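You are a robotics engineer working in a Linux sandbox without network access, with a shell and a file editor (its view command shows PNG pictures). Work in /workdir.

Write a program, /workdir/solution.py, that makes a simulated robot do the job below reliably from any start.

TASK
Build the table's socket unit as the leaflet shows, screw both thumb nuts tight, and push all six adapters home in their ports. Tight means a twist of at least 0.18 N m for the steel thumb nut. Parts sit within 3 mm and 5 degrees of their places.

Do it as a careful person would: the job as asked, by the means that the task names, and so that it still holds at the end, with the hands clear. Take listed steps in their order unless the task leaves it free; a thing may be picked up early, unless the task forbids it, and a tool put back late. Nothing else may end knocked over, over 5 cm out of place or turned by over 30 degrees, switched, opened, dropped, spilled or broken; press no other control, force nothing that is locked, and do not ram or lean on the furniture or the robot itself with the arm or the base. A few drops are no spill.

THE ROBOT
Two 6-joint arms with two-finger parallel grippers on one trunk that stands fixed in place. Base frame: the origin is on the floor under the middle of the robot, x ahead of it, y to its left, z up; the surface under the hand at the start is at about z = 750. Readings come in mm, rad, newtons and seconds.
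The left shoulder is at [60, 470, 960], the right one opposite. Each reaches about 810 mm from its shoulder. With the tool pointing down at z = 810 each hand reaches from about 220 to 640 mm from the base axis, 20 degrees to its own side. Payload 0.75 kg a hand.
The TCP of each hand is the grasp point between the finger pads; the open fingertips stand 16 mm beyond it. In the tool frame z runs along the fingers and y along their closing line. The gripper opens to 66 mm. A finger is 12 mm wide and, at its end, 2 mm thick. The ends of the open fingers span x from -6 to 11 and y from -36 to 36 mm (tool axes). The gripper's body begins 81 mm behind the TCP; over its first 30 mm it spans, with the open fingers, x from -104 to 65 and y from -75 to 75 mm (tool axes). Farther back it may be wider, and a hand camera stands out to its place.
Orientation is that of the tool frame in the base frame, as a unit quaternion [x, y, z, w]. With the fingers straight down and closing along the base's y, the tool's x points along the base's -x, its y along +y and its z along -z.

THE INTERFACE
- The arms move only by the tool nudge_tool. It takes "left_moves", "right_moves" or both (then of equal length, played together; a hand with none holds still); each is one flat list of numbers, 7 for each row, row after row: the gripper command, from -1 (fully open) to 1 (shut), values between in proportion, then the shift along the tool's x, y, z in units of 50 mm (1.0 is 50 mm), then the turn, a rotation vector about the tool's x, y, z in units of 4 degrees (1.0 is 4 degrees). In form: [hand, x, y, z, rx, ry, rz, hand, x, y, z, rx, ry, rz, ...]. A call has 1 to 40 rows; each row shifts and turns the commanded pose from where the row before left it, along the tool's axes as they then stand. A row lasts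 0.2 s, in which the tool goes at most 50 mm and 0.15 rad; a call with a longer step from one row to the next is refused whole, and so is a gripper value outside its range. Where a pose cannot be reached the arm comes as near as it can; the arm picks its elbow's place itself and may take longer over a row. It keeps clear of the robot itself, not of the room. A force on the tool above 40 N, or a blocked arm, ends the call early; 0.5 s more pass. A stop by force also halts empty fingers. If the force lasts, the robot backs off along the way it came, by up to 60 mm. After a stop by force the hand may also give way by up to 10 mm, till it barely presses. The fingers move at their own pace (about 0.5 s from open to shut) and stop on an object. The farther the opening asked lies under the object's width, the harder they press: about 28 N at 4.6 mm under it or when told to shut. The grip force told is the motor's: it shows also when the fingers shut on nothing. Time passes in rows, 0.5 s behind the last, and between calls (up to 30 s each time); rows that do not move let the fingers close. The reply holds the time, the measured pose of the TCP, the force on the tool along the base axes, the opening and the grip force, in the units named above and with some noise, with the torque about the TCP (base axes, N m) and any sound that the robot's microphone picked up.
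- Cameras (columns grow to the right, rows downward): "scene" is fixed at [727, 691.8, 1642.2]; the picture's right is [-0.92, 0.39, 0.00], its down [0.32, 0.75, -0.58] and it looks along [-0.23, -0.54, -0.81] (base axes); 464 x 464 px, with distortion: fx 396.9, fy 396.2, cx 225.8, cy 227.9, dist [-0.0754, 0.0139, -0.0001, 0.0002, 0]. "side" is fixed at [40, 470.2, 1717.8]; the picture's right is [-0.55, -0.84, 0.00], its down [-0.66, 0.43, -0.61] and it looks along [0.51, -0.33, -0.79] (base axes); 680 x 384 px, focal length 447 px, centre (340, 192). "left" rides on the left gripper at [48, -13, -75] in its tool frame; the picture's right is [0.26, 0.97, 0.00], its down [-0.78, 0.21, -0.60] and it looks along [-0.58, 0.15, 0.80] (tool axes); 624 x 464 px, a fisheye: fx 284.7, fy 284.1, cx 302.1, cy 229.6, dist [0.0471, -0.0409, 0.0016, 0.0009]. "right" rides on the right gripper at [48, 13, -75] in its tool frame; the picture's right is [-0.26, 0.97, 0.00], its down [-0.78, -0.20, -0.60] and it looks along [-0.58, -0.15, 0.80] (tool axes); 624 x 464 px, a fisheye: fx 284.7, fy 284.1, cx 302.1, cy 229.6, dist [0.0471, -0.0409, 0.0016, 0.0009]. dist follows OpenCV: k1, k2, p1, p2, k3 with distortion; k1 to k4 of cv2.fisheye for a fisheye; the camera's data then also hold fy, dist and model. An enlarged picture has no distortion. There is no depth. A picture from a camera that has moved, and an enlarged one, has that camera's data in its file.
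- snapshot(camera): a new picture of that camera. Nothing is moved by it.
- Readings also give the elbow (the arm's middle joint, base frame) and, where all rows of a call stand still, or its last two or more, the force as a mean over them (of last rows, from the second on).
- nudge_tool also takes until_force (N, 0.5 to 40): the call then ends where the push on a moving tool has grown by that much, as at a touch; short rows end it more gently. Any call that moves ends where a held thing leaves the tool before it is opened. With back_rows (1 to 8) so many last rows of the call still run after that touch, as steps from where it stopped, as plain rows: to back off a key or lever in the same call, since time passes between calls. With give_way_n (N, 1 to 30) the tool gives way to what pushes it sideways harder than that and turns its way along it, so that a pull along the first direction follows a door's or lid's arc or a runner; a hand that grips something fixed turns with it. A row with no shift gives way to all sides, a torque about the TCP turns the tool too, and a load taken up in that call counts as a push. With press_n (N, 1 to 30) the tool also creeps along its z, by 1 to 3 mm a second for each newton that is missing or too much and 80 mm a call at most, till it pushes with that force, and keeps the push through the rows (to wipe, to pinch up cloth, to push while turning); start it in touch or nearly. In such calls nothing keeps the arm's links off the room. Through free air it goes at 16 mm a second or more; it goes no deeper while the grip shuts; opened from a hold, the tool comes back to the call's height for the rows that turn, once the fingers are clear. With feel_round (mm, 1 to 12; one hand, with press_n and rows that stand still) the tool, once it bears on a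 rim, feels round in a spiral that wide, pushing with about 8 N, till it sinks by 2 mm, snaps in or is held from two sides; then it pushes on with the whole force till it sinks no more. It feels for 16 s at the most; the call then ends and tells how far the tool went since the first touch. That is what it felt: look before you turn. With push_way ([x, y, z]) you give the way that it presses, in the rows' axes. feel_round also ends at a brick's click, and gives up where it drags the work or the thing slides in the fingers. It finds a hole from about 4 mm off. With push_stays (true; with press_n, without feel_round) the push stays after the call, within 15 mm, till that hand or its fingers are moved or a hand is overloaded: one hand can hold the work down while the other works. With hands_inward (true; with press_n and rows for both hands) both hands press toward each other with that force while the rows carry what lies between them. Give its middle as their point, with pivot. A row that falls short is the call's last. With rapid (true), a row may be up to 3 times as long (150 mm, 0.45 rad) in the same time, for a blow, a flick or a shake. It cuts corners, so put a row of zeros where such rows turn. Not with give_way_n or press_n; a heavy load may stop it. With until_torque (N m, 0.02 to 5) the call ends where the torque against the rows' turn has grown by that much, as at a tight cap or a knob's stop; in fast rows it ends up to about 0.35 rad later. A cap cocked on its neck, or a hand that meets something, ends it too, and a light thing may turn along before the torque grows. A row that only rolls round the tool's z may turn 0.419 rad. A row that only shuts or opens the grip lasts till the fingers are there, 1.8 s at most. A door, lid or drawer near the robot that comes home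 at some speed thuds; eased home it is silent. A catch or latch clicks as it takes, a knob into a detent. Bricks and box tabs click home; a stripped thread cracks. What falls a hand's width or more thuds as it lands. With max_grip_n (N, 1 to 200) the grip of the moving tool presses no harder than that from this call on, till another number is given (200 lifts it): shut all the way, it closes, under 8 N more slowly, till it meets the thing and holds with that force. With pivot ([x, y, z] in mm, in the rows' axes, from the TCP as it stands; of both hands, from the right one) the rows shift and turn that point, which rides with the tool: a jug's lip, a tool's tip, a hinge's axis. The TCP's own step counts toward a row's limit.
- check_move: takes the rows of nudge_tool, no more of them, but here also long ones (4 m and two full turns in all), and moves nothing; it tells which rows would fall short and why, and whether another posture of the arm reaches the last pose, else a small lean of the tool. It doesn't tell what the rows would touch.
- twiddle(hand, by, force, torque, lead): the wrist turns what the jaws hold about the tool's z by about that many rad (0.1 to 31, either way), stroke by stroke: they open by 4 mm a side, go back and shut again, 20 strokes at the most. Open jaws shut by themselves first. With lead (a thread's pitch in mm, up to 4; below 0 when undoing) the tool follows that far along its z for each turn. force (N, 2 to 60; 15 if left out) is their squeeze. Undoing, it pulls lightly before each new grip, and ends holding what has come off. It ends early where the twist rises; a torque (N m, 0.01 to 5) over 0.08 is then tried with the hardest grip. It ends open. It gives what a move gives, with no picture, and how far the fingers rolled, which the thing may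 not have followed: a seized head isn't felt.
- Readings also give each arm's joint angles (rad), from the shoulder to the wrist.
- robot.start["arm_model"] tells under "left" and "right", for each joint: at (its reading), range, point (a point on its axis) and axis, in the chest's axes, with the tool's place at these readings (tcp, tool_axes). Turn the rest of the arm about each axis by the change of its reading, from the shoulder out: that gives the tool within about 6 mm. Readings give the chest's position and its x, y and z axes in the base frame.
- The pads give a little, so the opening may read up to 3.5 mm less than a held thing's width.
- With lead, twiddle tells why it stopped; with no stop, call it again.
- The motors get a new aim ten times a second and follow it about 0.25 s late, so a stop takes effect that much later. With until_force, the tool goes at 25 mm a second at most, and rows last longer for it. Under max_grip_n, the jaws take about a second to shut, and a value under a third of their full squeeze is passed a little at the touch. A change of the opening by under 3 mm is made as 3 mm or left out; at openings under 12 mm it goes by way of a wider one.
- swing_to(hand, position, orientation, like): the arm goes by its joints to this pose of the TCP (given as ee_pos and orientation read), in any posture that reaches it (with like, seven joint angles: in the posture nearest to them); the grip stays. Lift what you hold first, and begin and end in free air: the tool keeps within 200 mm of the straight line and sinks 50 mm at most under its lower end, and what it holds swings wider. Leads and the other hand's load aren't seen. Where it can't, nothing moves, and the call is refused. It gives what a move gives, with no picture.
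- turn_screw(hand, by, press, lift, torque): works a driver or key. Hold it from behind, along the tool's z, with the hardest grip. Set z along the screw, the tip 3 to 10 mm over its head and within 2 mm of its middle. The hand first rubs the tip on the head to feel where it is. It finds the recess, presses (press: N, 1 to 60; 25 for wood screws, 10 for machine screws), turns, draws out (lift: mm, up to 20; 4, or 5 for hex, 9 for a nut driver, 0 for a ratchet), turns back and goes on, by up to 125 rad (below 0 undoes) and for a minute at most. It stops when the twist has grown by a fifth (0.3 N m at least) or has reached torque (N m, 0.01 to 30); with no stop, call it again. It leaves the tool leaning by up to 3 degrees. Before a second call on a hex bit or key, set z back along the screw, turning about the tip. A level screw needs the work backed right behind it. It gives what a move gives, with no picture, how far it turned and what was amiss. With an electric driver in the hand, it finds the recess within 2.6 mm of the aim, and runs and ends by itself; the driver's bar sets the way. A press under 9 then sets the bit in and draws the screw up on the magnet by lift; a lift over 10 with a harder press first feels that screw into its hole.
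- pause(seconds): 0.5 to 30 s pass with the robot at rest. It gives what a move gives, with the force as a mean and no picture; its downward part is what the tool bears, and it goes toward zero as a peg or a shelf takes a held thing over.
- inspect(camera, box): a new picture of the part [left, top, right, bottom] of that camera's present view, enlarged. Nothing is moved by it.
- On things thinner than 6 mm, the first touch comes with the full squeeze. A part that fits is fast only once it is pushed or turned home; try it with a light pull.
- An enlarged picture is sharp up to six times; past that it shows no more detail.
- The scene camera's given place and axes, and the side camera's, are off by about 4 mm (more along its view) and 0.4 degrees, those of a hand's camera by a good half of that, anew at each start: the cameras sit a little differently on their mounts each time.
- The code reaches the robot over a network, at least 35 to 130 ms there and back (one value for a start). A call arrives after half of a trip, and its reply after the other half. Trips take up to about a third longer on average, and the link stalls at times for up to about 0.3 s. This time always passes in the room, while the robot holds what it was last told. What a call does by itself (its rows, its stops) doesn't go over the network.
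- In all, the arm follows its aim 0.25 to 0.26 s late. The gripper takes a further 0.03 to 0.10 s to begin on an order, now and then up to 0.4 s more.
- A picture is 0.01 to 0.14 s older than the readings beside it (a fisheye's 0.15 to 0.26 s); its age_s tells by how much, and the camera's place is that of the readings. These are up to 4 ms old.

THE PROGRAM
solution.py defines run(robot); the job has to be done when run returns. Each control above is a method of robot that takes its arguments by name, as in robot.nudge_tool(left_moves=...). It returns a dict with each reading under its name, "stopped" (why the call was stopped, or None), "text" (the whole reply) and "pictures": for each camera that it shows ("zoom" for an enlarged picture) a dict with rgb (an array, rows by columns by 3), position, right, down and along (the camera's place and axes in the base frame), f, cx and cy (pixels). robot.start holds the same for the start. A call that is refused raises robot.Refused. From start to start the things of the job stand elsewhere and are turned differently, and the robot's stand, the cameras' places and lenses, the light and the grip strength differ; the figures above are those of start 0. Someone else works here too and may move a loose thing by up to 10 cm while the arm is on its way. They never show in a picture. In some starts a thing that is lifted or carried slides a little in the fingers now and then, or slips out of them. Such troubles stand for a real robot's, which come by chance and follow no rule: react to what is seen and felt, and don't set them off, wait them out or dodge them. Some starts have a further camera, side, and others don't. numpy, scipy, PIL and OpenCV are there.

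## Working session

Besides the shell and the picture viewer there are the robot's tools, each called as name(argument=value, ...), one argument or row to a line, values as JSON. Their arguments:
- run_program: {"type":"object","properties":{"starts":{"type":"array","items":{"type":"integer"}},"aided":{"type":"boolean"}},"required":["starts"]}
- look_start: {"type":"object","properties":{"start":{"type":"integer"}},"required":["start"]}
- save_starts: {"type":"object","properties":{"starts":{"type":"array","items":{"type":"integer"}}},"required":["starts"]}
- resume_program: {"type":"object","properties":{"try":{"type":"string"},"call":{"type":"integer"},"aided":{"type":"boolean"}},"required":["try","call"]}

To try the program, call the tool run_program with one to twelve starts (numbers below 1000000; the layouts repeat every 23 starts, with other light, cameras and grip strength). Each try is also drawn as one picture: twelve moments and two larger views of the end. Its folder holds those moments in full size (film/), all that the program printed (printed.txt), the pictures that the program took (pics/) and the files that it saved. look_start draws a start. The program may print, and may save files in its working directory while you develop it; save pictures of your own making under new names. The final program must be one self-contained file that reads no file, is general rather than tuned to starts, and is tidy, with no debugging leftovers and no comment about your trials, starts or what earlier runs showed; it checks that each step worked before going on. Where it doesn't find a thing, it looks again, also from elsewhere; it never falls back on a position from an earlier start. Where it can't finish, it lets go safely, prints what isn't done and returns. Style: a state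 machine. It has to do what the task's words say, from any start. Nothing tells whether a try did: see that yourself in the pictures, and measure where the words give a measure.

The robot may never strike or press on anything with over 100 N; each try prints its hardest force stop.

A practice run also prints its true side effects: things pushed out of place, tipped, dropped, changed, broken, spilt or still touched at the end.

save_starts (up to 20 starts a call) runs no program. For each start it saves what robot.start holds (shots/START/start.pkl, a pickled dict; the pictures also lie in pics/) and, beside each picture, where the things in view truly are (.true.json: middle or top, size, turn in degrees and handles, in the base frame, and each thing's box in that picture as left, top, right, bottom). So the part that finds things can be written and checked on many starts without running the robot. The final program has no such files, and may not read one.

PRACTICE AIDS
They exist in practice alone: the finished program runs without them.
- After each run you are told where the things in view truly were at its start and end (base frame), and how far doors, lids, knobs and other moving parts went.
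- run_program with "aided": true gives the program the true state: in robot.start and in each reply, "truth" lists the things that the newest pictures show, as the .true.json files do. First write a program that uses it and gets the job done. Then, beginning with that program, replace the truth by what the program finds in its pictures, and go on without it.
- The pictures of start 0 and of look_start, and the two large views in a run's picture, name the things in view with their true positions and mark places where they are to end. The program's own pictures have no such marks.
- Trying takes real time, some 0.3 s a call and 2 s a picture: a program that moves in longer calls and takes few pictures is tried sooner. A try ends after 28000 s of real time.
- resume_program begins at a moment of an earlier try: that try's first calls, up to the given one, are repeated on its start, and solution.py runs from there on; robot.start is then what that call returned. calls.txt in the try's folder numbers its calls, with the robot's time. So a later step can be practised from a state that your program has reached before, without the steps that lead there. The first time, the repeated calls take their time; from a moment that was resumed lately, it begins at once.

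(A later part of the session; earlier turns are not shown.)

```bash
cd /workdir; cat src/55_things.py src/60_plan.py
```

```text
# ---------------------------------------------------------------- the parts, and ways to hold them

PAD = 10.0
HALF_TURN = turn(Z, np.pi)
UPRIGHT, ON_FRONT, ON_BACK = np.eye(4), turn(X, np.pi / 2), turn(X, -np.pi / 2)
ON_LEFT, ON_RIGHT, UPSIDE_DOWN = turn(Y, np.pi / 2), turn(Y, -np.pi / 2), turn(X, np.pi)
Grasp = namedtuple("Grasp", "pose width cost")
Grasp.__doc__ = "The tool's pose in a part's axes, the width between the fingers, and how poor a hold it is."


def pinch(point, yaw, tilt):
    """The tool with its pads on a point of a part."""
    return shift(*point) @ hand_pointing(rad(yaw), rad(tilt)) @ shift(z=-PAD)


def module_grasps(colour):
    return [Grasp(pinch((0, 0, 25.5), yaw, tilt), MODULE_DEPTH if yaw % 180 == 0 else MODULE_WIDTH[colour],
                  (min(abs(tilt), 65) / 45) ** 2)
            for yaw, tilt in itertools.product((0, 90, 180, 270), range(-180, 180, 5))]


def plug_grasps(colour):
    """Those from which the hand's camera sees the plug end on cost more."""
    width, depth, height, _ = PLUGS[colour]
    grasps = []
    for yaw, tilt, part in itertools.product((0, 90, 180, 270), range(-130, 131, 5), (0.5, 0.72)):
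        thin, pose = yaw % 180 == 0, pinch((0, 0, part * height), yaw, tilt)
        end_on = np.exp(-((tilt + 30) / 25) ** 2)
        cost = (min(abs(tilt), 65) / 55) ** 2 + 0.3 * (part > 0.6) + 0.2 * (not thin) + 1.2 * end_on
        if abs(tilt) <= 65 or not thin:
            grasps.append(Grasp(pose, depth if thin else width, cost))
        if not thin and part == 0.5 and abs(tilt) >= 30 and depth < 20:
            grasps.append(Grasp(shift(y=(depth / 2 - 10) * np.sign(pose[1, 2])) @ pose, width, cost + 1))
    if colour in CHARGERS:
        for face, yaw, tilt in itertools.product((ON_FRONT, ON_BACK), (0, 180), range(-50, 51, 5)):
            pose = shift(z=height / 2) @ inverse(face) @ pinch((0, 0, 7.5), yaw, tilt)
            grasps.append(Grasp(pose, height, 3 + (tilt / 45) ** 2))
    return grasps


def nut_grasps():
    return [Grasp(pinch((0, 0, 11), yaw, tilt), 2 * NUT_RADIUS, (min(abs(tilt), 60) / 40) ** 2)
            for yaw, tilt in itertools.product(range(0, 360, 15), (0, *range(-50, 51, 20), -130, -90, 90, 130))]


def hood_grasps():
    """Across both sides, or by one rim with a finger in a window."""
    rim, grasps = HOOD_Y - HOOD_RIM / 2, []
    for yaw, tilt in itertools.product((0, 180), range(-55, 56, 5)):
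        grasps.append(Grasp(pinch((0, 0, 12), yaw, tilt), 2 * HOOD_Y, (tilt / 45) ** 2))
        for x, y in itertools.product((-22, -16, 16), (-rim, rim)):
            grasps.append(Grasp(pinch((x, y, 15), yaw, tilt), HOOD_RIM, 2 + (tilt / 45) ** 2 + (x / 20) ** 2))
    return grasps


def hood_pieces():
    """The hood's sides, rims and ribs, as boxes."""
    roof, inner = HOOD_TOP - HOOD_ROOF, HOOD_Y - HOOD_RIM
    edges = [-HOOD_X, *(x + side * (MODULE_WIDTH[colour] / 2 - 1) for colour, x in BAYS.items() for side in (-1, 1)), HOOD_X]
    pieces = [((left, -inner, roof), (right, inner, HOOD_TOP)) for left, right in zip(edges[::2], edges[1::2])]
    for near, far in ((-HOOD_Y, -inner), (inner, HOOD_Y)):
        pieces.append(((-HOOD_X, near, 0), (HOOD_X, far, HOOD_TOP)))
    return pieces


class Thing:
    """Something on the table, made of boxes. Its pose is None till it is found."""

    def __init__(self, shape, more_boxes=()):
        self.shape = shape
        self.boxes = shape.boxes + [np.array(box, float) for box in more_boxes]
        self.corners = np.concatenate([box_corners(low, high) for low, high in self.boxes])
        self.middle = (shape.boxes[0][0] + shape.boxes[-1][1]) / 2
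        self.radius = np.linalg.norm(self.corners - self.middle, axis=1).max()
        self.pose = None

    @property
    def centre(self):
        return apply(self.pose, self.middle)

    def placed_boxes(self):
        return [(self.pose, low, high) for low, high in self.boxes]

    def solids(self):
        return [planes_in(self.pose, planes) for planes in self.shape.solids]


class Tray(Thing):
    """A tray with slots, given by the colours of the parts that belong in them."""

    def __init__(self, kind, blocks, pins, slots):
        shape = Shape(4.0)
        for low, high in blocks:
            shape.block(low, high, foot=False)
        super().__init__(shape.done(), [((x - 2.5, y - 2.5, 0), (x + 2.5, y + 2.5, 20)) for x, y in pins])
        self.kind, self.slots = kind, slots

    def place_under(self, parts):
        """Takes the pose that puts most of the parts in their slots, if two or more are."""
        parts = [part for part in parts if part.kind == self.kind and part.colour in self.slots and part.pose[2, 2] > 0.9]
        slots = np.array([(*self.slots[part.colour], 0) for part in parts], float)
        places = np.array([(*part.pose[:2, 3], TABLE_Z) for part in parts])
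        best = 1.0
        for i, j in itertools.combinations(range(len(parts)), 2):
            yaw = heading(places[j] - places[i]) - heading(slots[j] - slots[i])
            pose = shift(*(places[i] + places[j]) / 2) @ turn(Z, yaw) @ shift(*-(slots[i] + slots[j]) / 2)
            lined_up = np.array([abs(part.pose[:3, 0] @ pose[:3, 0]) > np.cos(rad(7)) for part in parts])
            score = (lined_up * np.maximum(0, 1 - (np.linalg.norm(apply(pose, slots) - places, axis=1) / 8) ** 2)).sum()
            if score > best:
                best, self.pose = score, pose


PLUG_TRAY_TOP = 24.5


def all_trays():
    return [Tray("module", [((-45, -37, 0), (135, 213, 10))], [],
                 {"white": (0, 0), "green": (95, 0), "yellow": (-5, 90), "red": (90, 90), "blue": (-15, 180),
                  "orange": (40, 180), "black": (95, 180)}),
            Tray("plug", [((-45, -112, 0), (135, -35, 8)), ((-45, -35, 0), (135, 135, PLUG_TRAY_TOP))], [(0, -80), (85, -80)],
                 {"blue": (0, 0), "orange": (0, 55), "green": (90, 55), "yellow": (90, 105)})]


class Part(Thing):
    """A thing to be built in. Its seats are given in the housing's axes; so is its pose once it sits in one."""

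    def __init__(self, kind, colour, shape, grasps, seats):
        tips = []
        if kind == "plug":
            width, depth, _, tip = PLUGS[colour]
            tips = [((-0.35 * width, -0.2 * depth, -tip), (0.35 * width, 0.2 * depth, 0))]
        super().__init__(shape, tips)
        self.kind, self.colour, self.grasps, self.seats = kind, colour, grasps, seats
        self.name = f"{colour} {kind}"
        self.tone = "steel" if kind == "nut" else colour
        self.pieces = hood_pieces() if kind == "hood" else [] if kind == "nut" else shape.boxes
        self.balls = np.concatenate([box_balls(np.eye(4), low, high, 7.0 if kind == "hood" else 4.0)
                                     for low, high in self.boxes])
        self.in_housing = self.last_seen = None
        self.sure = self.fast = self.done = False
        self.failed_grasps = []

    def lose(self, point):
        self.pose, self.in_housing, self.last_seen, self.done = None, None, point, False

    def leans(self):
        """Whether it rests on none of its faces."""
        return self.kind != "nut" and np.abs(self.pose[2, :3]).max() < np.cos(rad(7))

    def resting(self, face, x, y, yaw, level=TABLE_Z):
        """The part's pose as it lies on one of its faces with its middle over a point."""
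        pose = turn(Z, yaw) @ face @ shift(*-self.middle)
        return moved(pose, (x, y, level - apply(pose, self.corners)[:, 2].min()))

    def ways_of_lying(self):
        """Poses over the room's origin: the usual ones, those that lean on something, and those after a fall."""
        def turns(faces, span, level=TABLE_Z):
            return [self.resting(face, 0, 0, rad(yaw), level) for face in faces
                    for yaw in np.arange(0, span, min(12, 550 / self.radius))]

        if self.kind == "hood":
            return turns([UPRIGHT], 360), [], []
        if self.kind == "nut":
            return turns([UPRIGHT], 1) + turns([ON_FRONT], 360), [], turns([UPSIDE_DOWN], 1)
        if self.kind == "module":
            return turns([UPRIGHT], 180), [], turns([ON_FRONT, ON_LEFT], 360) + turns([UPSIDE_DOWN], 180)
        flat, fallen = turns([ON_FRONT], 360), turns([ON_LEFT], 360) + turns([UPSIDE_DOWN], 180)
        standing = turns([UPRIGHT], 180, TABLE_Z + PLUG_TRAY_TOP - PLUGS[self.colour].tip)
        leans = [X * angle for angle in (-28, -12, 12, 28)] + [Y * angle for angle in (-60, -36, -14, 14, 36, 60)]
        leaning = turns([frame(rot(rad(lean))) @ ON_FRONT for lean in leans], 360)
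        return (flat + standing, leaning, fallen) if self.colour in CHARGERS else (standing, [], flat + fallen)

    def turned(self, pose, axis, angle):
        """The pose turned about the part's middle, round an axis of the room."""
        middle = apply(pose, self.middle)
        return shift(*middle) @ turn(axis, angle) @ shift(*-middle) @ pose


def all_parts():
    """The parts in the leaflet's order."""
    def either_way(x, z):
        return [shift(x, 0, z), shift(x, 0, z) @ HALF_TURN]

    def any_way(x, z):
        return [shift(x, 0, z) @ turn(Z, rad(yaw)) for yaw in range(0, 360, 30)]

    return ([Part("module", colour, module_shape(colour), module_grasps(colour), either_way(x, BAY_FLOOR))
             for colour, x in BAYS.items()]
            + [Part("hood", "grey", hood_shape(), hood_grasps(), [shift(z=ROOF_TOP - HOOD_TOP)])]
            + [Part("nut", place, nut_shape(), nut_grasps(), any_way(x, ROOF_TOP))
               for place, x in (("right", STUD_X), ("left", -STUD_X))]
            + [Part("plug", colour, plug_shape(colour), plug_grasps(colour), either_way(BAYS[colour], BAY_FLOOR + MODULE_TOP))
               for colour in PLUGS])
# ---------------------------------------------------------------- planning how a part gets to its place

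HOVER, LIFT = 50.0, 45.0
Step = namedtuple("Step", "part arm grasp source goal last")
Step.__doc__ = """One carry of a part: the arm and its grasp, the part's pose once the fingers have shut on it,
its pose afterwards, and whether that is the last of its chain."""


def ways_in_and_out(tools):
    """For each tool pose: itself, backed off along the fingers, and lifted."""
    backed = [tools @ shift(z=-distance) for distance in (0, 12, 28, HOVER)]
    lifted = [shift(z=height) @ tools for height in (15, LIFT)]
    return np.stack(backed + lifted, 1)


def finger_room(obstacles, own, tool, width, leaving=False):
    """The best play for each finger beside a part, and the gap that the hand then has on its way.

    A hand that is only leaving the part needs less play."""
    bonus = 3.0 * leaving
    poses = ways_in_and_out(tool[None])[0]
    lifted = obstacles.gaps(poses[4:], hand_balls(width), 12).min()
    best = (-np.inf, 0.0)
    for play in (11.0, 7.0, 4.0, 1.5):
        if min(play + bonus, lifted) > best[0]:
            balls = hand_balls(min(width + 2 * play, FULL_OPENING))
            near = min(play, own.gaps(poses[:3], balls, 12).min()) + bonus
            best = max(best, (min(obstacles.gaps(poses[:4], balls, 12).min(), near, lifted), play))
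    return best[1], best[0]


def own_obstacle(part, pose):
    return Obstacles([(pose, low, high) for low, high in part.pieces], table=False)


class Stance:
    """What each grasp costs an arm on a part in one pose. Gaps are worked out when they are asked for."""

    def __init__(self, arm, grasps, pose, obstacles, own, seated=False, extra=0.0):
        self.arm, self.grasps, self.pose, self.obstacles, self.own, self.seated = arm, grasps, pose, obstacles, own, seated
        self.tools = pose @ np.array([grasp.pose for grasp in grasps])
        slope = np.degrees(np.arccos(np.clip(-self.tools[:, 2, 2], -1, 1)))
        room = np.full(len(grasps), -1.0)
        room[slope < 66] = arm.room_left(ways_in_and_out(self.tools[slope < 66])).min(1)
        self.costs = np.where(room > 0, extra + 1.5 * np.exp(-np.abs(room) / 0.1) + (slope / 60) ** 4, np.inf)
        self.checked = ~np.isfinite(self.costs)

    def check(self, index):
        """Adds the cost of a tight gap; tells whether that had been done before."""
        if self.checked[index]:
            return True
        _, gap = finger_room(self.obstacles, self.own, self.tools[index], self.grasps[index].width, self.seated)
        gap += 1.5 * self.seated
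        self.costs[index] += 6 * np.exp(-gap / 1.5) if gap > 0.6 else np.inf
        self.checked[index] = True
        return False


def still_possible(arm, grasp, pose, obstacles, own, seated=False):
    """Whether a planned grasp can be kept on a part in this pose; it may use up the plan's margins."""
    tool = pose @ grasp.pose
    return (arm.room_left(ways_in_and_out(tool[None])).min() > -0.012
            and finger_room(obstacles, own, tool, grasp.width, seated)[1] > -0.5 - 2.0 * seated)


def distrust(part, grasp):
    """The cost of being like grasps that have failed on this part."""
    return sum(3 * np.exp(-(angle_between(grasp.pose[:3, 2], failed.pose[:3, 2]) / rad(15)) ** 2)
               for failed in part.failed_grasps
               if failed.width == grasp.width and norm(grasp.pose[:3, 3] - failed.pose[:3, 3]) < 15)


def twisted_poses(part):
    """Poses into which shutting fingers can turn a part, each with its cost."""
    if part.kind == "nut":
        return [(part.pose, 0.0)]
    if part.kind == "hood":
        rims = [shift(0, side * (HOOD_Y - HOOD_RIM / 2), HOOD_TOP - 3) for side in (-1, 1)]
        return [(part.pose, 0.0)] + [
            (part.pose @ rim @ turn(X, -np.sign(rim[1, 3]) * rad(angle)) @ inverse(rim), (angle / 20) ** 2)
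            for rim in rims for angle in (10, 18, 25, 32)]
    return [(part.turned(part.pose, Z, rad(angle)), (angle / 11) ** 2) for angle in (0, -7, 7, -14, 14, -21, 21)]


def plan_carries(part, arms, goals, spots, obstacles, held=None, most=3):
    """The cheapest chain of carries from where the part lies to one of the goals, by way of the spots.

    If the part is in a hand already, held is that arm with its grasp."""
    grasps = part.grasps + ([held[1]] if held else [])
    own = np.array([grasp.cost for grasp in grasps])

    def place(pose, true_pose, **options):
        return [Stance(arm, grasps, pose, obstacles, own_obstacle(part, true_pose), **options) for arm in arms]

    def table(places):
        return np.array([[stance.costs for stance in stances] for stances in places], np.float32).reshape(len(places), -1)

    if held:
        starts = [place(np.eye(4), np.eye(4))]
        for stance in starts[0]:
            stance.costs[:], stance.checked[:] = np.inf, True
        starts[0][arms.index(held[0])].costs[-1] = 0
    else:
        doubts = np.array([distrust(part, grasp) for grasp in grasps])
        starts = [place(pose, part.pose, extra=cost + doubts) for pose, cost in twisted_poses(part)]
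    ends = [place(goal, goal, seated=True) for goal in goals]
    stops, best = [], (np.inf, None)
    for count in range(1, most + 1):
        if best[0] < 4.0 * count + 2.0 or (count > 1 and not spots):
            break
        if count == 2:
            stops = [place(spot, spot) for spot in spots]
        layers = [starts] + [stops] * (count - 1) + [ends]
        while True:
            total, trail = np.zeros(len(starts)), []
            for k in range(count):
                picked = total[:, None] + table(layers[k])
                weights = np.tile(own, len(arms)) * (1.0 if k == count - 1 else 0.3) + 4.0
                sums = picked.min(0) + weights + table(layers[k + 1])
                total = sums.min(1)
                trail.append((sums.argmin(1), picked.argmin(0)))
            if not total.min() < best[0]:
                break
            index, steps, sure = int(total.argmin()), [], True
            for k in reversed(range(count)):
                choice = trail[k][0][index]
                side, number = divmod(int(choice), len(grasps))
                target = layers[k + 1][index][side]
                index = trail[k][1][choice]
                source = layers[k][index][side]
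                sure &= source.check(number) & target.check(number)
                steps.insert(0, Step(part, arms[side], grasps[number], source.pose, target.pose, k == count - 1))
            if sure:
                best = (total.min(), steps)
                break
    return best[1]
```

```bash
cd /workdir; cat src/75_lookout.py
```

```text
# ---------------------------------------------------------------- finding things

WORK_AREA = (250, -600, TABLE_Z + 20), (830, 600, TABLE_Z + 20)
LABEL_PLACES = [(490, 0), (490, 110), (490, -110), (570, 0), (410, 0)]


def tone_map(rgb, tone):
    """From 0 to 1: how well colours suit a part."""
    hue, depth = hue_and_depth(rgb)
    if tone in HUES:
        return likeness(hue, depth, tone)
    value, plain = rgb.mean(-1), np.clip((0.3 - depth) / 0.1, 0, 1)
    if tone == "white":
        return plain * np.clip((value - 1.08) / 0.15, 0, 1)
    return plain if tone == "steel" else np.clip((0.62 - value) / 0.15, 0, 1)


def local_mean(values, weights, sigma):
    blurred = [cv2.GaussianBlur(image.astype(np.float32), (0, 0), sigma) for image in (values * weights, weights)]
    return blurred[0] / (blurred[1] + 0.05)


def promising_spots(view, part, free, most):
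    """The free points of a view from above that look most like the part, with table round them."""
    size, value = min(0.25 * part.radius, 16) / view.step, view.rgb.mean(2)
    plain = tone_map(view.rgb, "steel")
    table = local_mean(plain * (value > 0.45), free, 25 / view.step)
    if part.kind == "nut":
        tone = 3.5 * np.sqrt(np.abs(cv2.cornerMinEigenVal(np.minimum(value, 1.5), 7))) * local_mean(plain, free, 2 * size) ** 3
        score = local_mean(tone, free, size)
    else:
        tone = tone_map(view.rgb, part.tone)
        score = local_mean(tone, free, size) - local_mean(tone, free, 0.75 * part.radius / view.step)
    whole = cv2.erode(view.seen.astype(np.uint8), np.ones((13, 13), np.uint8))
    score *= whole * np.clip((table - 0.15) / 0.25, 0, 1)
    points, weights, score, spots = view.points[free], tone[free] ** 2, score[free], []
    while len(spots) < most and score.max(initial=0) > 0.28:
        peak = spot = points[score.argmax()]
        for _ in range(5):
            close = np.linalg.norm(points - spot, axis=1) < 1.1 * part.radius
            spot = np.average(points[close], axis=0, weights=weights[close] + 1e-6)
        spots.append(spot)
        score[close | (np.linalg.norm(points - peak, axis=1) < 20)] = 0
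    return spots


def body_points(part, pose):
    low, high = part.shape.boxes[0]
    return apply(pose, grid(0.8 * low + 0.2 * high, 0.2 * low + 0.8 * high, 0.2 * part.radius))


def looks_like(picture, part, pose, solids):
    """Whether the picture has a part's colour where it would be in this pose, but not round it."""
    def colours_at(points):
        colours = picture.colours(picture.pixels(points)[None])[0][picture.shows(points, solids)]
        return colours * (1.2 if part.tone == "white" else 1)

    inside = colours_at(body_points(part, pose))
    outside = colours_at(apply(pose, part.middle) + 1.2 * part.radius * np.c_[WAYS, np.zeros(len(WAYS))])
    if len(inside) == 0 or tone_map(inside, part.tone).mean() < 0.45:
        return False
    if part.tone not in HUES or len(outside) == 0:
        return True
    as_bright = outside.max(1) > 0.65 * np.median(inside.max(1))
    return (tone_map(outside, part.tone) * as_bright).mean() < 0.25


def enough_support(part):
    """The share of its edges that has to be found before a part counts as recognised."""
    return 0.64 if part.tone in HUES else 0.74 if part.kind == "nut" else 0.85


class Lookout(Bench):
    """Finds the housing and the parts with the hands' cameras."""

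    def go_to_view(self, arm, poses, costs):
        """Takes a hand to the cheapest of the poses that is clear, and returns its number."""
        costs = costs + 0.12 * effort(arm.joints, arm.joints_for(poses))
        index = first_clear(poses, costs, self.obstacles(), self.balls(arm), 22)
        if index is None:
            raise Blocked("no viewpoint is clear")
        self.travel(arm, poses[index])
        return index

    def find_housing(self, arm):
        """Looks for the housing's row of labels."""
        for x, y in LABEL_PLACES:
            poses, ways = viewpoints(arm, np.array([x, y * arm.side, TABLE_Z]), 330, 0.45)
            self.go_to_view(arm, poses, 1.2 * ways[:, 2] + 0.36 * np.abs((poses @ arm.mount)[:, 0, 0]))
            picture = self.rig.picture(arm)
            best = self.fit_by_labels(picture, [planes for part in self.lying() for planes in part.solids()])
            if best.support > 0.7:
                if self.housing is None:
                    self.calibration.restart(shift(*best.pose[:2, 3], TABLE_Z) @ turn(Z, heading(best.pose[:3, 0])))
                self.learn_housing(picture, best)
                return
        raise Trouble("the housing wasn't found")

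    def calibrate(self, arm):
        """Looks at the housing from the places that tell most about this arm's errors."""
        self.find_housing(arm)
        sightings, visited = 0, [arm.joints]
        for _ in range(8):
            poses, ways = viewpoints(arm, apply(self.housing, (-50 * arm.side, 0, 15)), 240)
            poses = poses[ways[:, 2] < -0.6]
            joints = arm.joints_for(poses)
            gains = np.array([self.calibration.gain(arm, angles) for angles in joints])
            again = sum(effort(earlier, joints) < 1.0 for earlier in visited)
            self.go_to_view(arm, poses, 5 * again - gains)
            visited.append(arm.joints)
            picture = self.rig.picture(arm, apply(self.housing, HOUSING_CORNERS))
            sightings += self.fit_housing(picture, least=0.84) is not None
            if sightings == 4:
                break
        self.fixtures = [(self.housing @ pose, low, high) for pose, low, high in LEAFLET_BOXES]

    def overviews(self, arm, cells):
        """Tool poses over the table, and how well each shows each of the cells."""
        targets = grid((330, -120 * arm.side, TABLE_Z), (730, 480 * arm.side, TABLE_Z), 140)
        poses = np.concatenate([viewpoints(arm, target, 330, 0.45)[0][::7] for target in targets])
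        camera, solids = arm.camera, box_solids(self.fixtures)
        fingers = [planes_in(inverse(arm.mount), planes) for planes in finger_solids(FULL_OPENING)]
        rims = (cells[:, None] + 30 * np.array([X, -X, Y, -Y])).reshape(-1, 3)
        qualities = []
        for pose in poses @ arm.mount:
            local, rays = apply(inverse(pose), rims), pose[:3, 3] - cells
            seen = camera.inside(camera.project(local), 20) & ~hidden(np.zeros(3), local, fingers)
            seen = seen.reshape(-1, 4).all(1) & ~hidden(pose[:3, 3], cells, solids)
            distance = np.linalg.norm(rays, axis=1)
            qualities.append(seen * np.clip((rays[:, 2] / distance - 0.5) / 0.25, 0, 1) * np.clip((560 - distance) / 160, 0, 1))
        return poses, np.array(qualities)

    def look_for(self, parts, near=None, views=14):
        """Goes from view to view over the table, at first round a point, till the parts are found."""
        cells = grid(*WORK_AREA, 58)
        wish = np.where(cells[:, 0] > 340, 1.0, 0.15)
        if near is not None:
            wish = 0.1 * wish + 4 * np.exp(-((cells - near)[:, :2] ** 2).sum(1) / 120 ** 2)
        options = {arm: self.overviews(arm, cells) for arm in self.arms}
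        last = None
        for _ in range(views):
            if all(part.pose is not None for part in parts):
                break
            arm = max(self.arms, key=lambda arm: (options[arm][1] @ wish).max() * (1.6 if arm is last else 1))
            poses, qualities = options[arm]
            arm.set_grip(FULL_OPENING)
            gains = qualities @ wish
            index = self.go_to_view(arm, poses, -3 * gains / gains.max())
            self.search_view(arm)
            wish, last = wish * (1 - 0.9 * qualities[index]), arm
            qualities[np.linalg.norm(poses[:, :3, 3] - poses[index, :3, 3], axis=1) < 50] *= 0.3

    def search_view(self, arm):
        """Takes a closer look at each spot in view that may be a missing part."""
        picture = self.rig.picture(arm)
        view, tried = Overhead(picture, (540, 0, TABLE_Z + 1), 620, 2.0), []
        for part in sorted(self.missing(), key=lambda part: (part.tone not in HUES, part.kind != "hood", part.kind == "nut")):
            for spot in promising_spots(view, part, self.unexplained(view), 2):
                if part.pose is None and not any(tone == part.tone and norm(spot - other) < 20 for tone, other in tried):
                    tried.append((part.tone, spot))
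                    self.identify(arm, spot, [other for other in self.missing() if other.tone == part.tone])

    def unexplained(self, view):
        """The cells of a view from above that are seen well, and show nothing known."""
        rays = view.points - view.picture.pose[:3, 3]
        near = (np.linalg.norm(rays, axis=2) < 560) & (unit(rays)[..., 2] < -0.5)
        near &= ((view.points > np.subtract(WORK_AREA[0], 50)) & (view.points < np.add(WORK_AREA[1], 40))).all(2)
        boxes = self.fixed_boxes() + [box for part in self.lying() for box in part.placed_boxes()]
        return near & (cv2.erode(view.shown(box_solids(boxes, 2)).astype(np.uint8), np.ones((5, 5), np.uint8)) > 0)

    def missing(self):
        return [part for part in self.parts if part.pose is None and all(arm.load is not part for arm in self.arms)]

    def identify(self, arm, spot, parts):
        """Finds out which of the parts, if any, lies between the camera and a spot of the table."""
        middle = toward(spot, (arm.tool @ arm.mount)[:3, 3], TABLE_Z + 25)
        half = max(1.5 * part.radius + 18 for part in parts)
        part, fit = self.recognise(self.rig.picture(arm, middle + half * np.array([X, -X, Y, -Y])), spot, parts)
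        if part is not None:
            part.pose, part.sure = fit.pose, False
        return part

    def recognise(self, picture, spot, parts):
        """The part that fits best over a spot, with its fit. The likelier ways of lying are tried first."""
        best, solids = (0.0, None, NO_FIT), self.solids()
        for rank in range(3):
            for part in {part.kind: part for part in reversed(parts)}.values():
                poses = [moved(pose, toward(spot, picture.pose[:3, 3], apply(pose, part.middle)[2]) * (1, 1, 0))
                         for pose in part.ways_of_lying()[rank]]
                if poses:
                    fit = self.fit_lying(picture, part, poses, leaning=rank == 1)
                    margin = fit.support - enough_support(part) - (0.0, 0.04, 0.12)[rank]
                    if margin > best[0] and fit.count > 25 and looks_like(picture, part, fit.pose, solids):
                        best = (margin, part, fit)
            if best[1] is not None and (best[2].support > 0.88 or best[1].kind != "plug"):
                break
        _, part, fit = best
        if part is None or picture.shows(body_points(part, fit.pose), solids).mean() < (0.5 if part.kind == "hood" else 0.7):
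            return None, NO_FIT
        return part, fit

    def fit_lying(self, picture, part, poses, leaning):
        reach, degrees = 0.6 * part.radius + 10, (7.0, 7.0, 4.0) if leaning else (0.7, 0.7, 4.0)
        fit = self.fit_part(picture, part, poses, reach, degrees, 4.0, 5)
        if part.kind == "hood" and fit.support > 0.5:
            fit = self.fit_part(picture, part, [fit.pose, fit.pose @ HALF_TURN], reach, degrees, 4.0, fine=True)
        return fit

    def go_near(self, part):
        """Takes the nearer hand to where its camera has a clear and close view of a part."""
        arm = min(self.arms, key=lambda arm: norm(arm.shoulder - part.centre))
        options = [viewpoints(arm, part.centre, distance + 0.7 * part.radius, 0.45) for distance in (170, 220, 280)]
        poses, ways = (np.concatenate(rows) for rows in zip(*options))
        poses, ways = poses[ways[:, 2] < -0.6], ways[ways[:, 2] < -0.6]
        eyes = (poses @ arm.mount)[:, :3, 3]
        costs = np.linalg.norm(eyes - part.centre, axis=1) / 80 + ((ways[:, 2] + 0.88) / 0.15) ** 2
        for point in body_points(part, part.pose)[::7]:
            costs += 0.3 * hidden(point, eyes, self.solids(part))
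        arm.set_grip(FULL_OPENING)
        self.go_to_view(arm, poses, costs)
        return arm

    def in_plain_view(self, arm, part):
        camera = arm.tool @ arm.mount
        ray, corners = part.centre - camera[:3, 3], apply(part.pose, part.middle + 1.3 * (part.corners - part.middle))
        local = apply(inverse(camera), corners)
        fingers = [planes_in(inverse(arm.mount), planes) for planes in finger_solids(arm.opening)]
        return (norm(ray) < 260 + part.radius and unit(ray)[2] < -0.7 and arm.camera.inside(arm.camera.project(local), 20).all()
                and not hidden(np.zeros(3), local, fingers).any()
                and hidden(camera[:3, 3], body_points(part, part.pose), self.solids(part)).mean() < 0.1)

    @staticmethod
    def in_reach_of_view(arm, part):
        return norm(apply(arm.tool, (0, 0, HOVER)) - part.centre) < 45

    def confirm(self):
        """Recognises each newly found part once more from close by, and forgets it if it isn't there."""
        while doubtful := [part for part in self.lying() if not part.sure]:
            first = max(doubtful, key=lambda part: part.centre[1])
            arm = self.go_near(first)
            for part in doubtful:
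                if part is first or self.in_plain_view(arm, part):
                    spot, part.pose = toward(part.centre, (arm.tool @ arm.mount)[:3, 3], TABLE_Z), None
                    found = self.identify(arm, spot, [other for other in self.missing() if other.tone == part.tone])
                    if found is not None:
                        found.sure = True

    def find(self, parts, near=None):
        for _ in range(3):
            if any(part.pose is None for part in parts):
                self.look_for(parts, near)
                self.confirm()

    def survey(self):
        self.find(self.parts)
        for tray in self.trays:
            tray.place_under(self.lying())
        self.surveyed = True
```

```bash
cd /workdir/dev; python3 lg.py 026 '+^R' | cut -c1-220; python3 lg.py 026_start85 560 945 -crept -shut | cut -c1-125
```

```text
== 026_start81
R shift [-1 2.1 0.3] odd:
== 026_start82
R shift [7.6 8.7 -0.4] odd: black module=switch module [-9 1 -1] t1/0; white module=mains module [-8 -2 1] t0/0; red module=mains module [-7 -1 2] t1/
== 026_start83
R shift [13.8 3.4 -0.5] odd:
== 026_start84
R shift [-4 0.1 0.3] odd:
== 026_start85
R shift [7.5 1.4 0.7] odd:
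== 026_start86
R shift [-1.8 6.8 -0.6] odd: yellow module=network module [-7 1 0] t1/0; green plug=video receiver [7 1 0] t1/0;
== 026_start87
R MISSING white plug
R shift [-0.3 -1.5 -0.8] odd: green module=video module [3 6 -5] t3/0;
== 026_start88
R shift [1 3.4 0.3] odd:
== 026_start89
R shift [-0.4 -2 -1] odd:
== 026_start90
R shift [4.7 2.5 0.1] odd:
== 026_start91
R shift [1.1 -0.7 -0.4] odd:
== 026_start85
560.1 #132 load sup 0.95 n 114 change [-0.8 -0.2 -0.4] r[0.2 -0.0 0.0] w 44.2 T[315 -1 813] y-150 t1
560.1 [353] INSERT orange module right w45 10L>10L to [521 -109]
566.8 #133 load sup 0.91 n 114 change [0.1 0 -0.1] r[-0.0 0.0 0.0] w 44.2 T[514 -113 805] y-90 t1
566.8 #134 housing [0.2 0.1 -0.1] r[0.0 -0.0 -0.0]
566.8 seat rel [-2.8 2 26.9] r[0.4 0.2 -0.2]
573.2 press 3 rel [-0.8 0.8 10.7] r[0.0 0.0 -0.1] F [1 1 3]
575 press 4 rel [-0.9 0.8 3.4] r[0.2 0.0 -0.1] F [5 3 5]
576.7 press 4 rel [-0.6 0.7 0.7] r[-0.1 -0.1 -0.1] F [6 4 10]
578.5 press 4 rel [-0.5 0.6 0.7] r[-0.1 -0.1 -0.1] F [-9 -6 9]
578.5 #135 load sup 0.84 n 77 change [-0.1 0 0] r[0.1 -0.2 0.1] w 44.2 T[515 -111 779] y-90 t1
578.5 #136 housing [0.1 0 -0.3] r[-0.0 -0.0 0]
578.5 seat rel [-0.3 0.6 1] r[-0.2 -0.4 -0.3]
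583.8 [372] CHECK orange module
583.8 #137 housing [-0.1 0 0.5] r[0.0 0.0 -0.0]
583.8 #138 orange module sup 0.86 n 104 moved [-0.2 -0.9 2.2] [0.2 -0.3 -0.2] T[515 -111 779] y-90 t0
583.8 [374] TAKE grey hood left w9 34H~18>30H to [320 -100]
595.4 #139 grey hood sup 0.95 n 560 moved [-0.2 -0.7 -0.0] [-0.2 -0.1 0] T[615 0 760] y-90 t0
603.3 #140 load sup 0.97 n 281 change [0.5 -0.5 -0.2] r[1.9 0.4 1.0] w 8.5 T[615 2 805] y-90 t20
603.3 [384] LAY_DOWN grey hood left w9 30H>30H to [320 -100]
607.6 #141 load sup 0.97 n 277 change [0 0.1 0] r[0.5 -0.1 0.5] w 8.5 T[312 -98 799] y-90 t1
611.2 press 4 at [319 -101 750] F [-4 9 16]
615.9 [392] TAKE grey hood left w59 30L>30L to [521 1]
623 #142 grey hood sup 0.91 n 421 moved [-0.4 0.2 -1.1] [0.1 0.6 0] T[312 -100 760] y-90 t0
631 #143 load sup 0.93 n 318 change [-0.7 -0.1 -0.6] r[-0.2 -0.1 0.3] w 58.4 T[311 -101 801] y-91 t0
631 [401] INSERT grey hood left w59 30L>30L to [521 1]
636.8 #144 load sup 0.93 n 321 change [-0.1 -0.1 0.2] r[-0.2 -0.0 0.2] w 58.4 T[516 -2 816] y-90 t1
636.8 #145 housing None
636.8 seat rel [1.2 1.2 33.8] r[0.3 -0.0 -0.1]
643.4 press 3 rel [-1.9 -1 10.2] r[-0.1 0.1 -0.0] F [13 -11 2]
645.1 press 4 rel [-1.6 -0.8 -0.2] r[-0.4 0.1 -0.1] F [-3 2 7]
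646.9 press 4 rel [-1 -0.1 -0.1] r[-0.3 0.0 0.0] F [-3 3 12]
646.9 #146 load sup 0.97 n 128 change [0 -0.1 0.1] r[-0.2 0.1 0.1] w 58.4 T[515 0 783] y-90 t0
646.9 #147 housing None
646.9 seat rel [-1 -0.2 -0.2] r[-0.0 0.1 0.0]
651.9 [419] CHECK grey hood
651.9 #148 housing [0 -0.1 0] r[-0.0 0 -0.0]
651.9 #149 grey hood sup 0.89 n 233 moved [-0.5 -5.3 -1.1] [0.4 -0.5 0.2] T[514 1 783] y-90 t0
651.9 NOT IN PLACE grey hood
651.9 TROUBLE the grey hood didn't stay in its place
651.9 [421] RECOVER grey hood
651.9 [421] TAKE grey hood right w59 35L>35L to [520 1]
661 #150 grey hood sup 0.83 n 195 moved [1.6 12.5 -0.1] [-0.8 0 0.1] T[514 1 783] y-90 t0
669.3 #151 load sup 0.87 n 304 change [0.3 -0.4 -0.9] r[0.4 0.3 -0.1] w 58.2 T[515 1 819] y-90 t1
669.3 [431] INSERT grey hood right w59 35L>35L to [520 1]
672.6 #152 load sup 0.88 n 306 change [0 -0.1 -0.2] r[-0.6 -0.0 0.3] w 58.2 T[515 -5 820] y-90 t1
672.6 #153 housing None
672.6 seat rel [-0.8 -0.2 37] r[-0.6 0.0 0.1]
679.8 press 3 rel [-0.5 2.3 21.4] r[0.3 0.4 -0.3] F [8 5 7]
683.5 #154 load sup 0.89 n 302 change [0.1 0 0.1] r[-0.1 1.0 -0.0] w 58.2 T[518 -4 822] y-90 t1
683.5 #155 housing None
683.5 seat rel [-1.4 3.6 38.4] r[0.5 -0.5 0.0]
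691.1 press 3 rel [-2.1 4.2 22] r[0.6 0.4 -0.1] F [3 2 4]
694.8 #156 load sup 0.87 n 300 change [-0.1 0 0.1] r[-0.1 0.8 -0.0] w 58.2 T[515 -6 816] y-90 t0
694.8 #157 housing None
694.8 seat rel [0.5 -0.1 33.1] r[-0.3 -0.9 -0.0]
701.5 press 3 rel [-0.1 2.1 21.3] r[0.3 0.2 0.1] F [-10 -7 8]
718.3 ! went [1.1 1.9 -0.4]
718.3 feel rel [-2.4 3 21] r[-0.6 0.7 -0.0] F [0 0 10]
722.9 #158 load sup 0.88 n 284 change [0.1 0 -0.5] r[-0.2 1.3 0] w 58.2 T[516 -6 819] y-90 t1
722.9 #159 housing None
722.9 seat rel [0.6 1.3 35.9] r[0.1 -1.4 0.2]
729.6 press 3 rel [-0.3 -0.3 21.5] r[0.0 0.4 -0.0] F [-8 -6 9]
746.4 ! went [-2.4 -1.9 -0.4]
746.4 feel rel [1.4 -2.3 20.9] r[0.5 0.9 -0.4] F [0 0 10]
751 #160 load sup 0.86 n 260 change [-0.2 -0.2 -0.2] r[-0.0 1.6 0.2] w 58.2 T[513 -5 821] y-90 t1
751 #161 housing None
751 seat rel [0 -1 37.4] r[-0.2 -1.4 0.2]
758 press 3 rel [0 0.1 21.4] r[-0.0 0.7 0.1] F [6 3 12]
774.8 ! went [-1.8 -2.5 -0.4]
774.8 feel rel [2.4 -1.4 20.9] r[0.5 0.8 0.2] F [2 1 11]
779.4 #162 load sup 0.83 n 232 change [-0.3 0.1 0] r[0.0 1.5 -0.0] w 58.2 T[510 -8 809] y-90 t1
779.4 #163 housing None
779.4 seat rel [2.4 -5.2 26] r[-0.7 -1.9 0.3]
786.4 press 3 rel [-0.7 4.2 21.2] r[0.6 0.1 -0.2] F [-10 -7 5]
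790.1 #164 load sup 0.82 n 228 change [0.1 0 -0.2] r[0.0 0.8 0.0] w 58.2 T[514 -6 816] y-90 t0
790.1 #165 housing None
790.1 seat rel [1 -0.8 32.8] r[-0.2 -1.0 -0.0]
790.1 TROUBLE the grey hood has shifted in the fingers
790.1 [502] RECOVER grey hood
792.2 #166 load sup 0.84 n 228 change [-0.2 0 0.2] r[-0.0 0.0 0.0] w 58.2 T[515 -6 838] y-90 t1
792.2 [504] LAY_DOWN grey hood right w59 42L>42L to [320 -100]
796 #167 load sup 0.84 n 228 change [0.1 -0.1 -0.1] r[0.1 -0.0 -0.0] w 58.2 T[315 -107 809] y-91 t1
799.8 press 4 at [322 -98 750] F [-9 -12 19]
805.3 [512] TAKE grey hood left w59 30L>30L to [520 1]
815.7 #168 grey hood sup 0.92 n 426 moved [-0.0 -7.3 -1.4] [0 0.6 -0.4] T[315 -104 760] y-91 t0
823.9 #169 load sup 0.92 n 320 change [0.5 -0.1 -0.8] r[-0.1 -0.1 0.0] w 58.2 T[314 -104 802] y-91 t0
823.9 [522] INSERT grey hood left w59 30L>30L to [520 1]
829.2 #170 load sup 0.93 n 320 change [0 0 0] r[0.0 0.0 0.0] w 58.2 T[513 -1 814] y-90 t0
829.2 #171 housing None
829.2 seat rel [0.9 -1.6 31.9] r[-0.2 0.0 0.1]
835.4 press 3 rel [-1.8 -0.3 13] r[-0.0 0.3 0.2] F [6 -5 4]
837.2 press 4 rel [-1.6 -0.3 0.7] r[-0.2 0.1 0.3] F [-2 1 4]
839 press 4 rel [-1.3 0.1 -0.4] r[-0.1 -0.1 0.3] F [9 -6 11]
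839 #172 load sup 0.95 n 121 change [-0.1 0 0] r[0.4 0.3 -0.2] w 58.2 T[514 1 783] y-90 t0
839 #173 housing None
839 seat rel [-1.3 0 -0.3] r[-0.6 0.1 0.3]
843.7 [540] CHECK grey hood
843.7 #174 housing [0 0 0] r[0 0.0 0]
843.7 #175 grey hood sup 0.92 n 228 moved [-0.4 -5.2 -1.2] [0.4 -0.5 0.3] T[514 1 783] y-90 t0
843.7 NOT IN PLACE grey hood
843.7 TROUBLE the grey hood didn't stay in its place
843.7 [542] RECOVER grey hood
843.7 [542] TAKE grey hood right w59 35L>35L to [520 1]
852.6 #176 grey hood sup 0.90 n 202 moved [0.9 12.2 0.1] [-0.7 -0.1 -0.2] T[514 1 783] y-90 t0
860.7 #177 load sup 0.78 n 300 change [1.1 0 1.7] r[-0.2 2.4 0.1] w 58.4 T[515 1 826] y-90 t4
860.7 [552] INSERT grey hood right w59 38L>38L to [520 1]
864.4 #178 load sup 0.82 n 297 change [0.4 0.4 -0.9] r[0.3 0.3 0.2] w 58.4 T[512 -6 815] y-90 t1
864.4 #179 housing None
864.4 seat rel [1.2 -3.1 29.8] r[-0.3 -0.3 -0.3]
871.4 press 3 rel [-0.2 3.4 19.5] r[0.3 0.0 -0.2] F [-11 -8 4]
875.1 #180 load sup 0.83 n 298 change [0.7 -0.2 -1] r[-0.0 -0.4 0.1] w 58.4 T[514 -4 818] y-90 t0
875.1 #181 housing None
875.1 seat rel [0 -1.8 33.5] r[-0.6 0.4 -0.3]
881.9 press 3 rel [0.7 2.8 19.5] r[0.2 0.3 -0.2] F [-2 -2 8]
885.6 #182 load sup 0.96 n 296 change [2 -0.6 -3.7] r[-0.4 0.7 -0.5] w 58.4 T[518 -3 822] y-90 t1
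885.6 #183 housing None
885.6 seat rel [2.4 3.3 38.9] r[0.3 -0.2 0.5]
892.8 press 3 rel [-1.2 2 21.1] r[0 0.2 -0.3] F [-16 -12 5]
897.4 ! went [-1.2 0 -21.7] | stop: it sank and bears again or is held from two sides; the
897.4 feel rel [-0.7 0.6 -0.7] r[-0.2 -0.8 0.0] F [-8 -8 8]
899.9 press 4 rel [-1.2 1.4 -0.9] r[-0.0 0.1 0.1] F [10 4 7]
899.9 #184 load sup 0.95 n 79 change [0.1 0.2 -0.2] r[0.1 0.6 -0.3] w 58.4 T[516 1 783] y-90 t0
899.9 #185 housing None
899.9 seat rel [-0.9 1.3 -0.8] r[0.2 -0.5 0.3]
905.7 [591] CHECK grey hood
905.7 #186 housing [0 0 -0.2] r[0.0 -0.0 0.0]
905.7 #187 grey hood sup 0.95 n 233 moved [0.8 1.1 -0.8] [0 -0.4 0] T[516 1 783] y-90 t0
905.7 [593] TAKE right nut right w26 0H>0H to [522 -143]
913.2 #188 right nut sup 0.88 n 93 moved [0.6 -0.4 0.4] [0.5 -0.4 1.4] T[420 -340 766] y-90 t0
920.1 #189 load sup 0.70 n 83 change [0.4 -0.3 0] r[0.1 -0.8 0] w 24.8 T[422 -340 815] y-90 t1
920.1 [602] INSERT right nut right w26 1H>1H to [522 -143]
925.9 #190 load sup 0.85 n 82 change [0 0.1 -0.1] r[-0.1 0.2 0] w 24.8 T[516 -143 831] y-92 t1
925.9 #191 housing [-0.6 -0.2 0] r[-0.0 0.0 -0.0]
925.9 seat rel [0.1 -0.3 30.2] r[0.2 -0.0 -0.0]
932.7 press 3 rel [-1.1 0.3 9.7] r[-0.2 0.2 0.1] F [3 2 4]
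934.5 press 4 rel [-1 0.2 6.1] r[-0.2 0.2 0.1] F [-1 -2 10]
936.3 press 4 rel [-0.9 0.2 6.1] r[-0.2 0.2 0.1] F [1 1 14]
936.3 #192 load sup 0.82 n 83 change [0 -0.1 0] r[-0.2 0.0 0] w 24.8 T[515 -143 807] y-92 t0
936.3 #193 housing None
936.3 seat rel [-1.1 0.9 6] r[-0.1 0.0 0.1]
942 [620] CHECK right nut
942 #194 housing [-0.2 0 0.1] r[-0.0 0.0 0]
942 #195 right nut sup 0.81 n 96 moved [0.2 0.2 -0.4] [0.1 -0.3 10.7] T[515 -142 807] y-92 t0
942 [622] TIGHTEN right nut
942 strokes right 13 tilt 0 z 813.6
```

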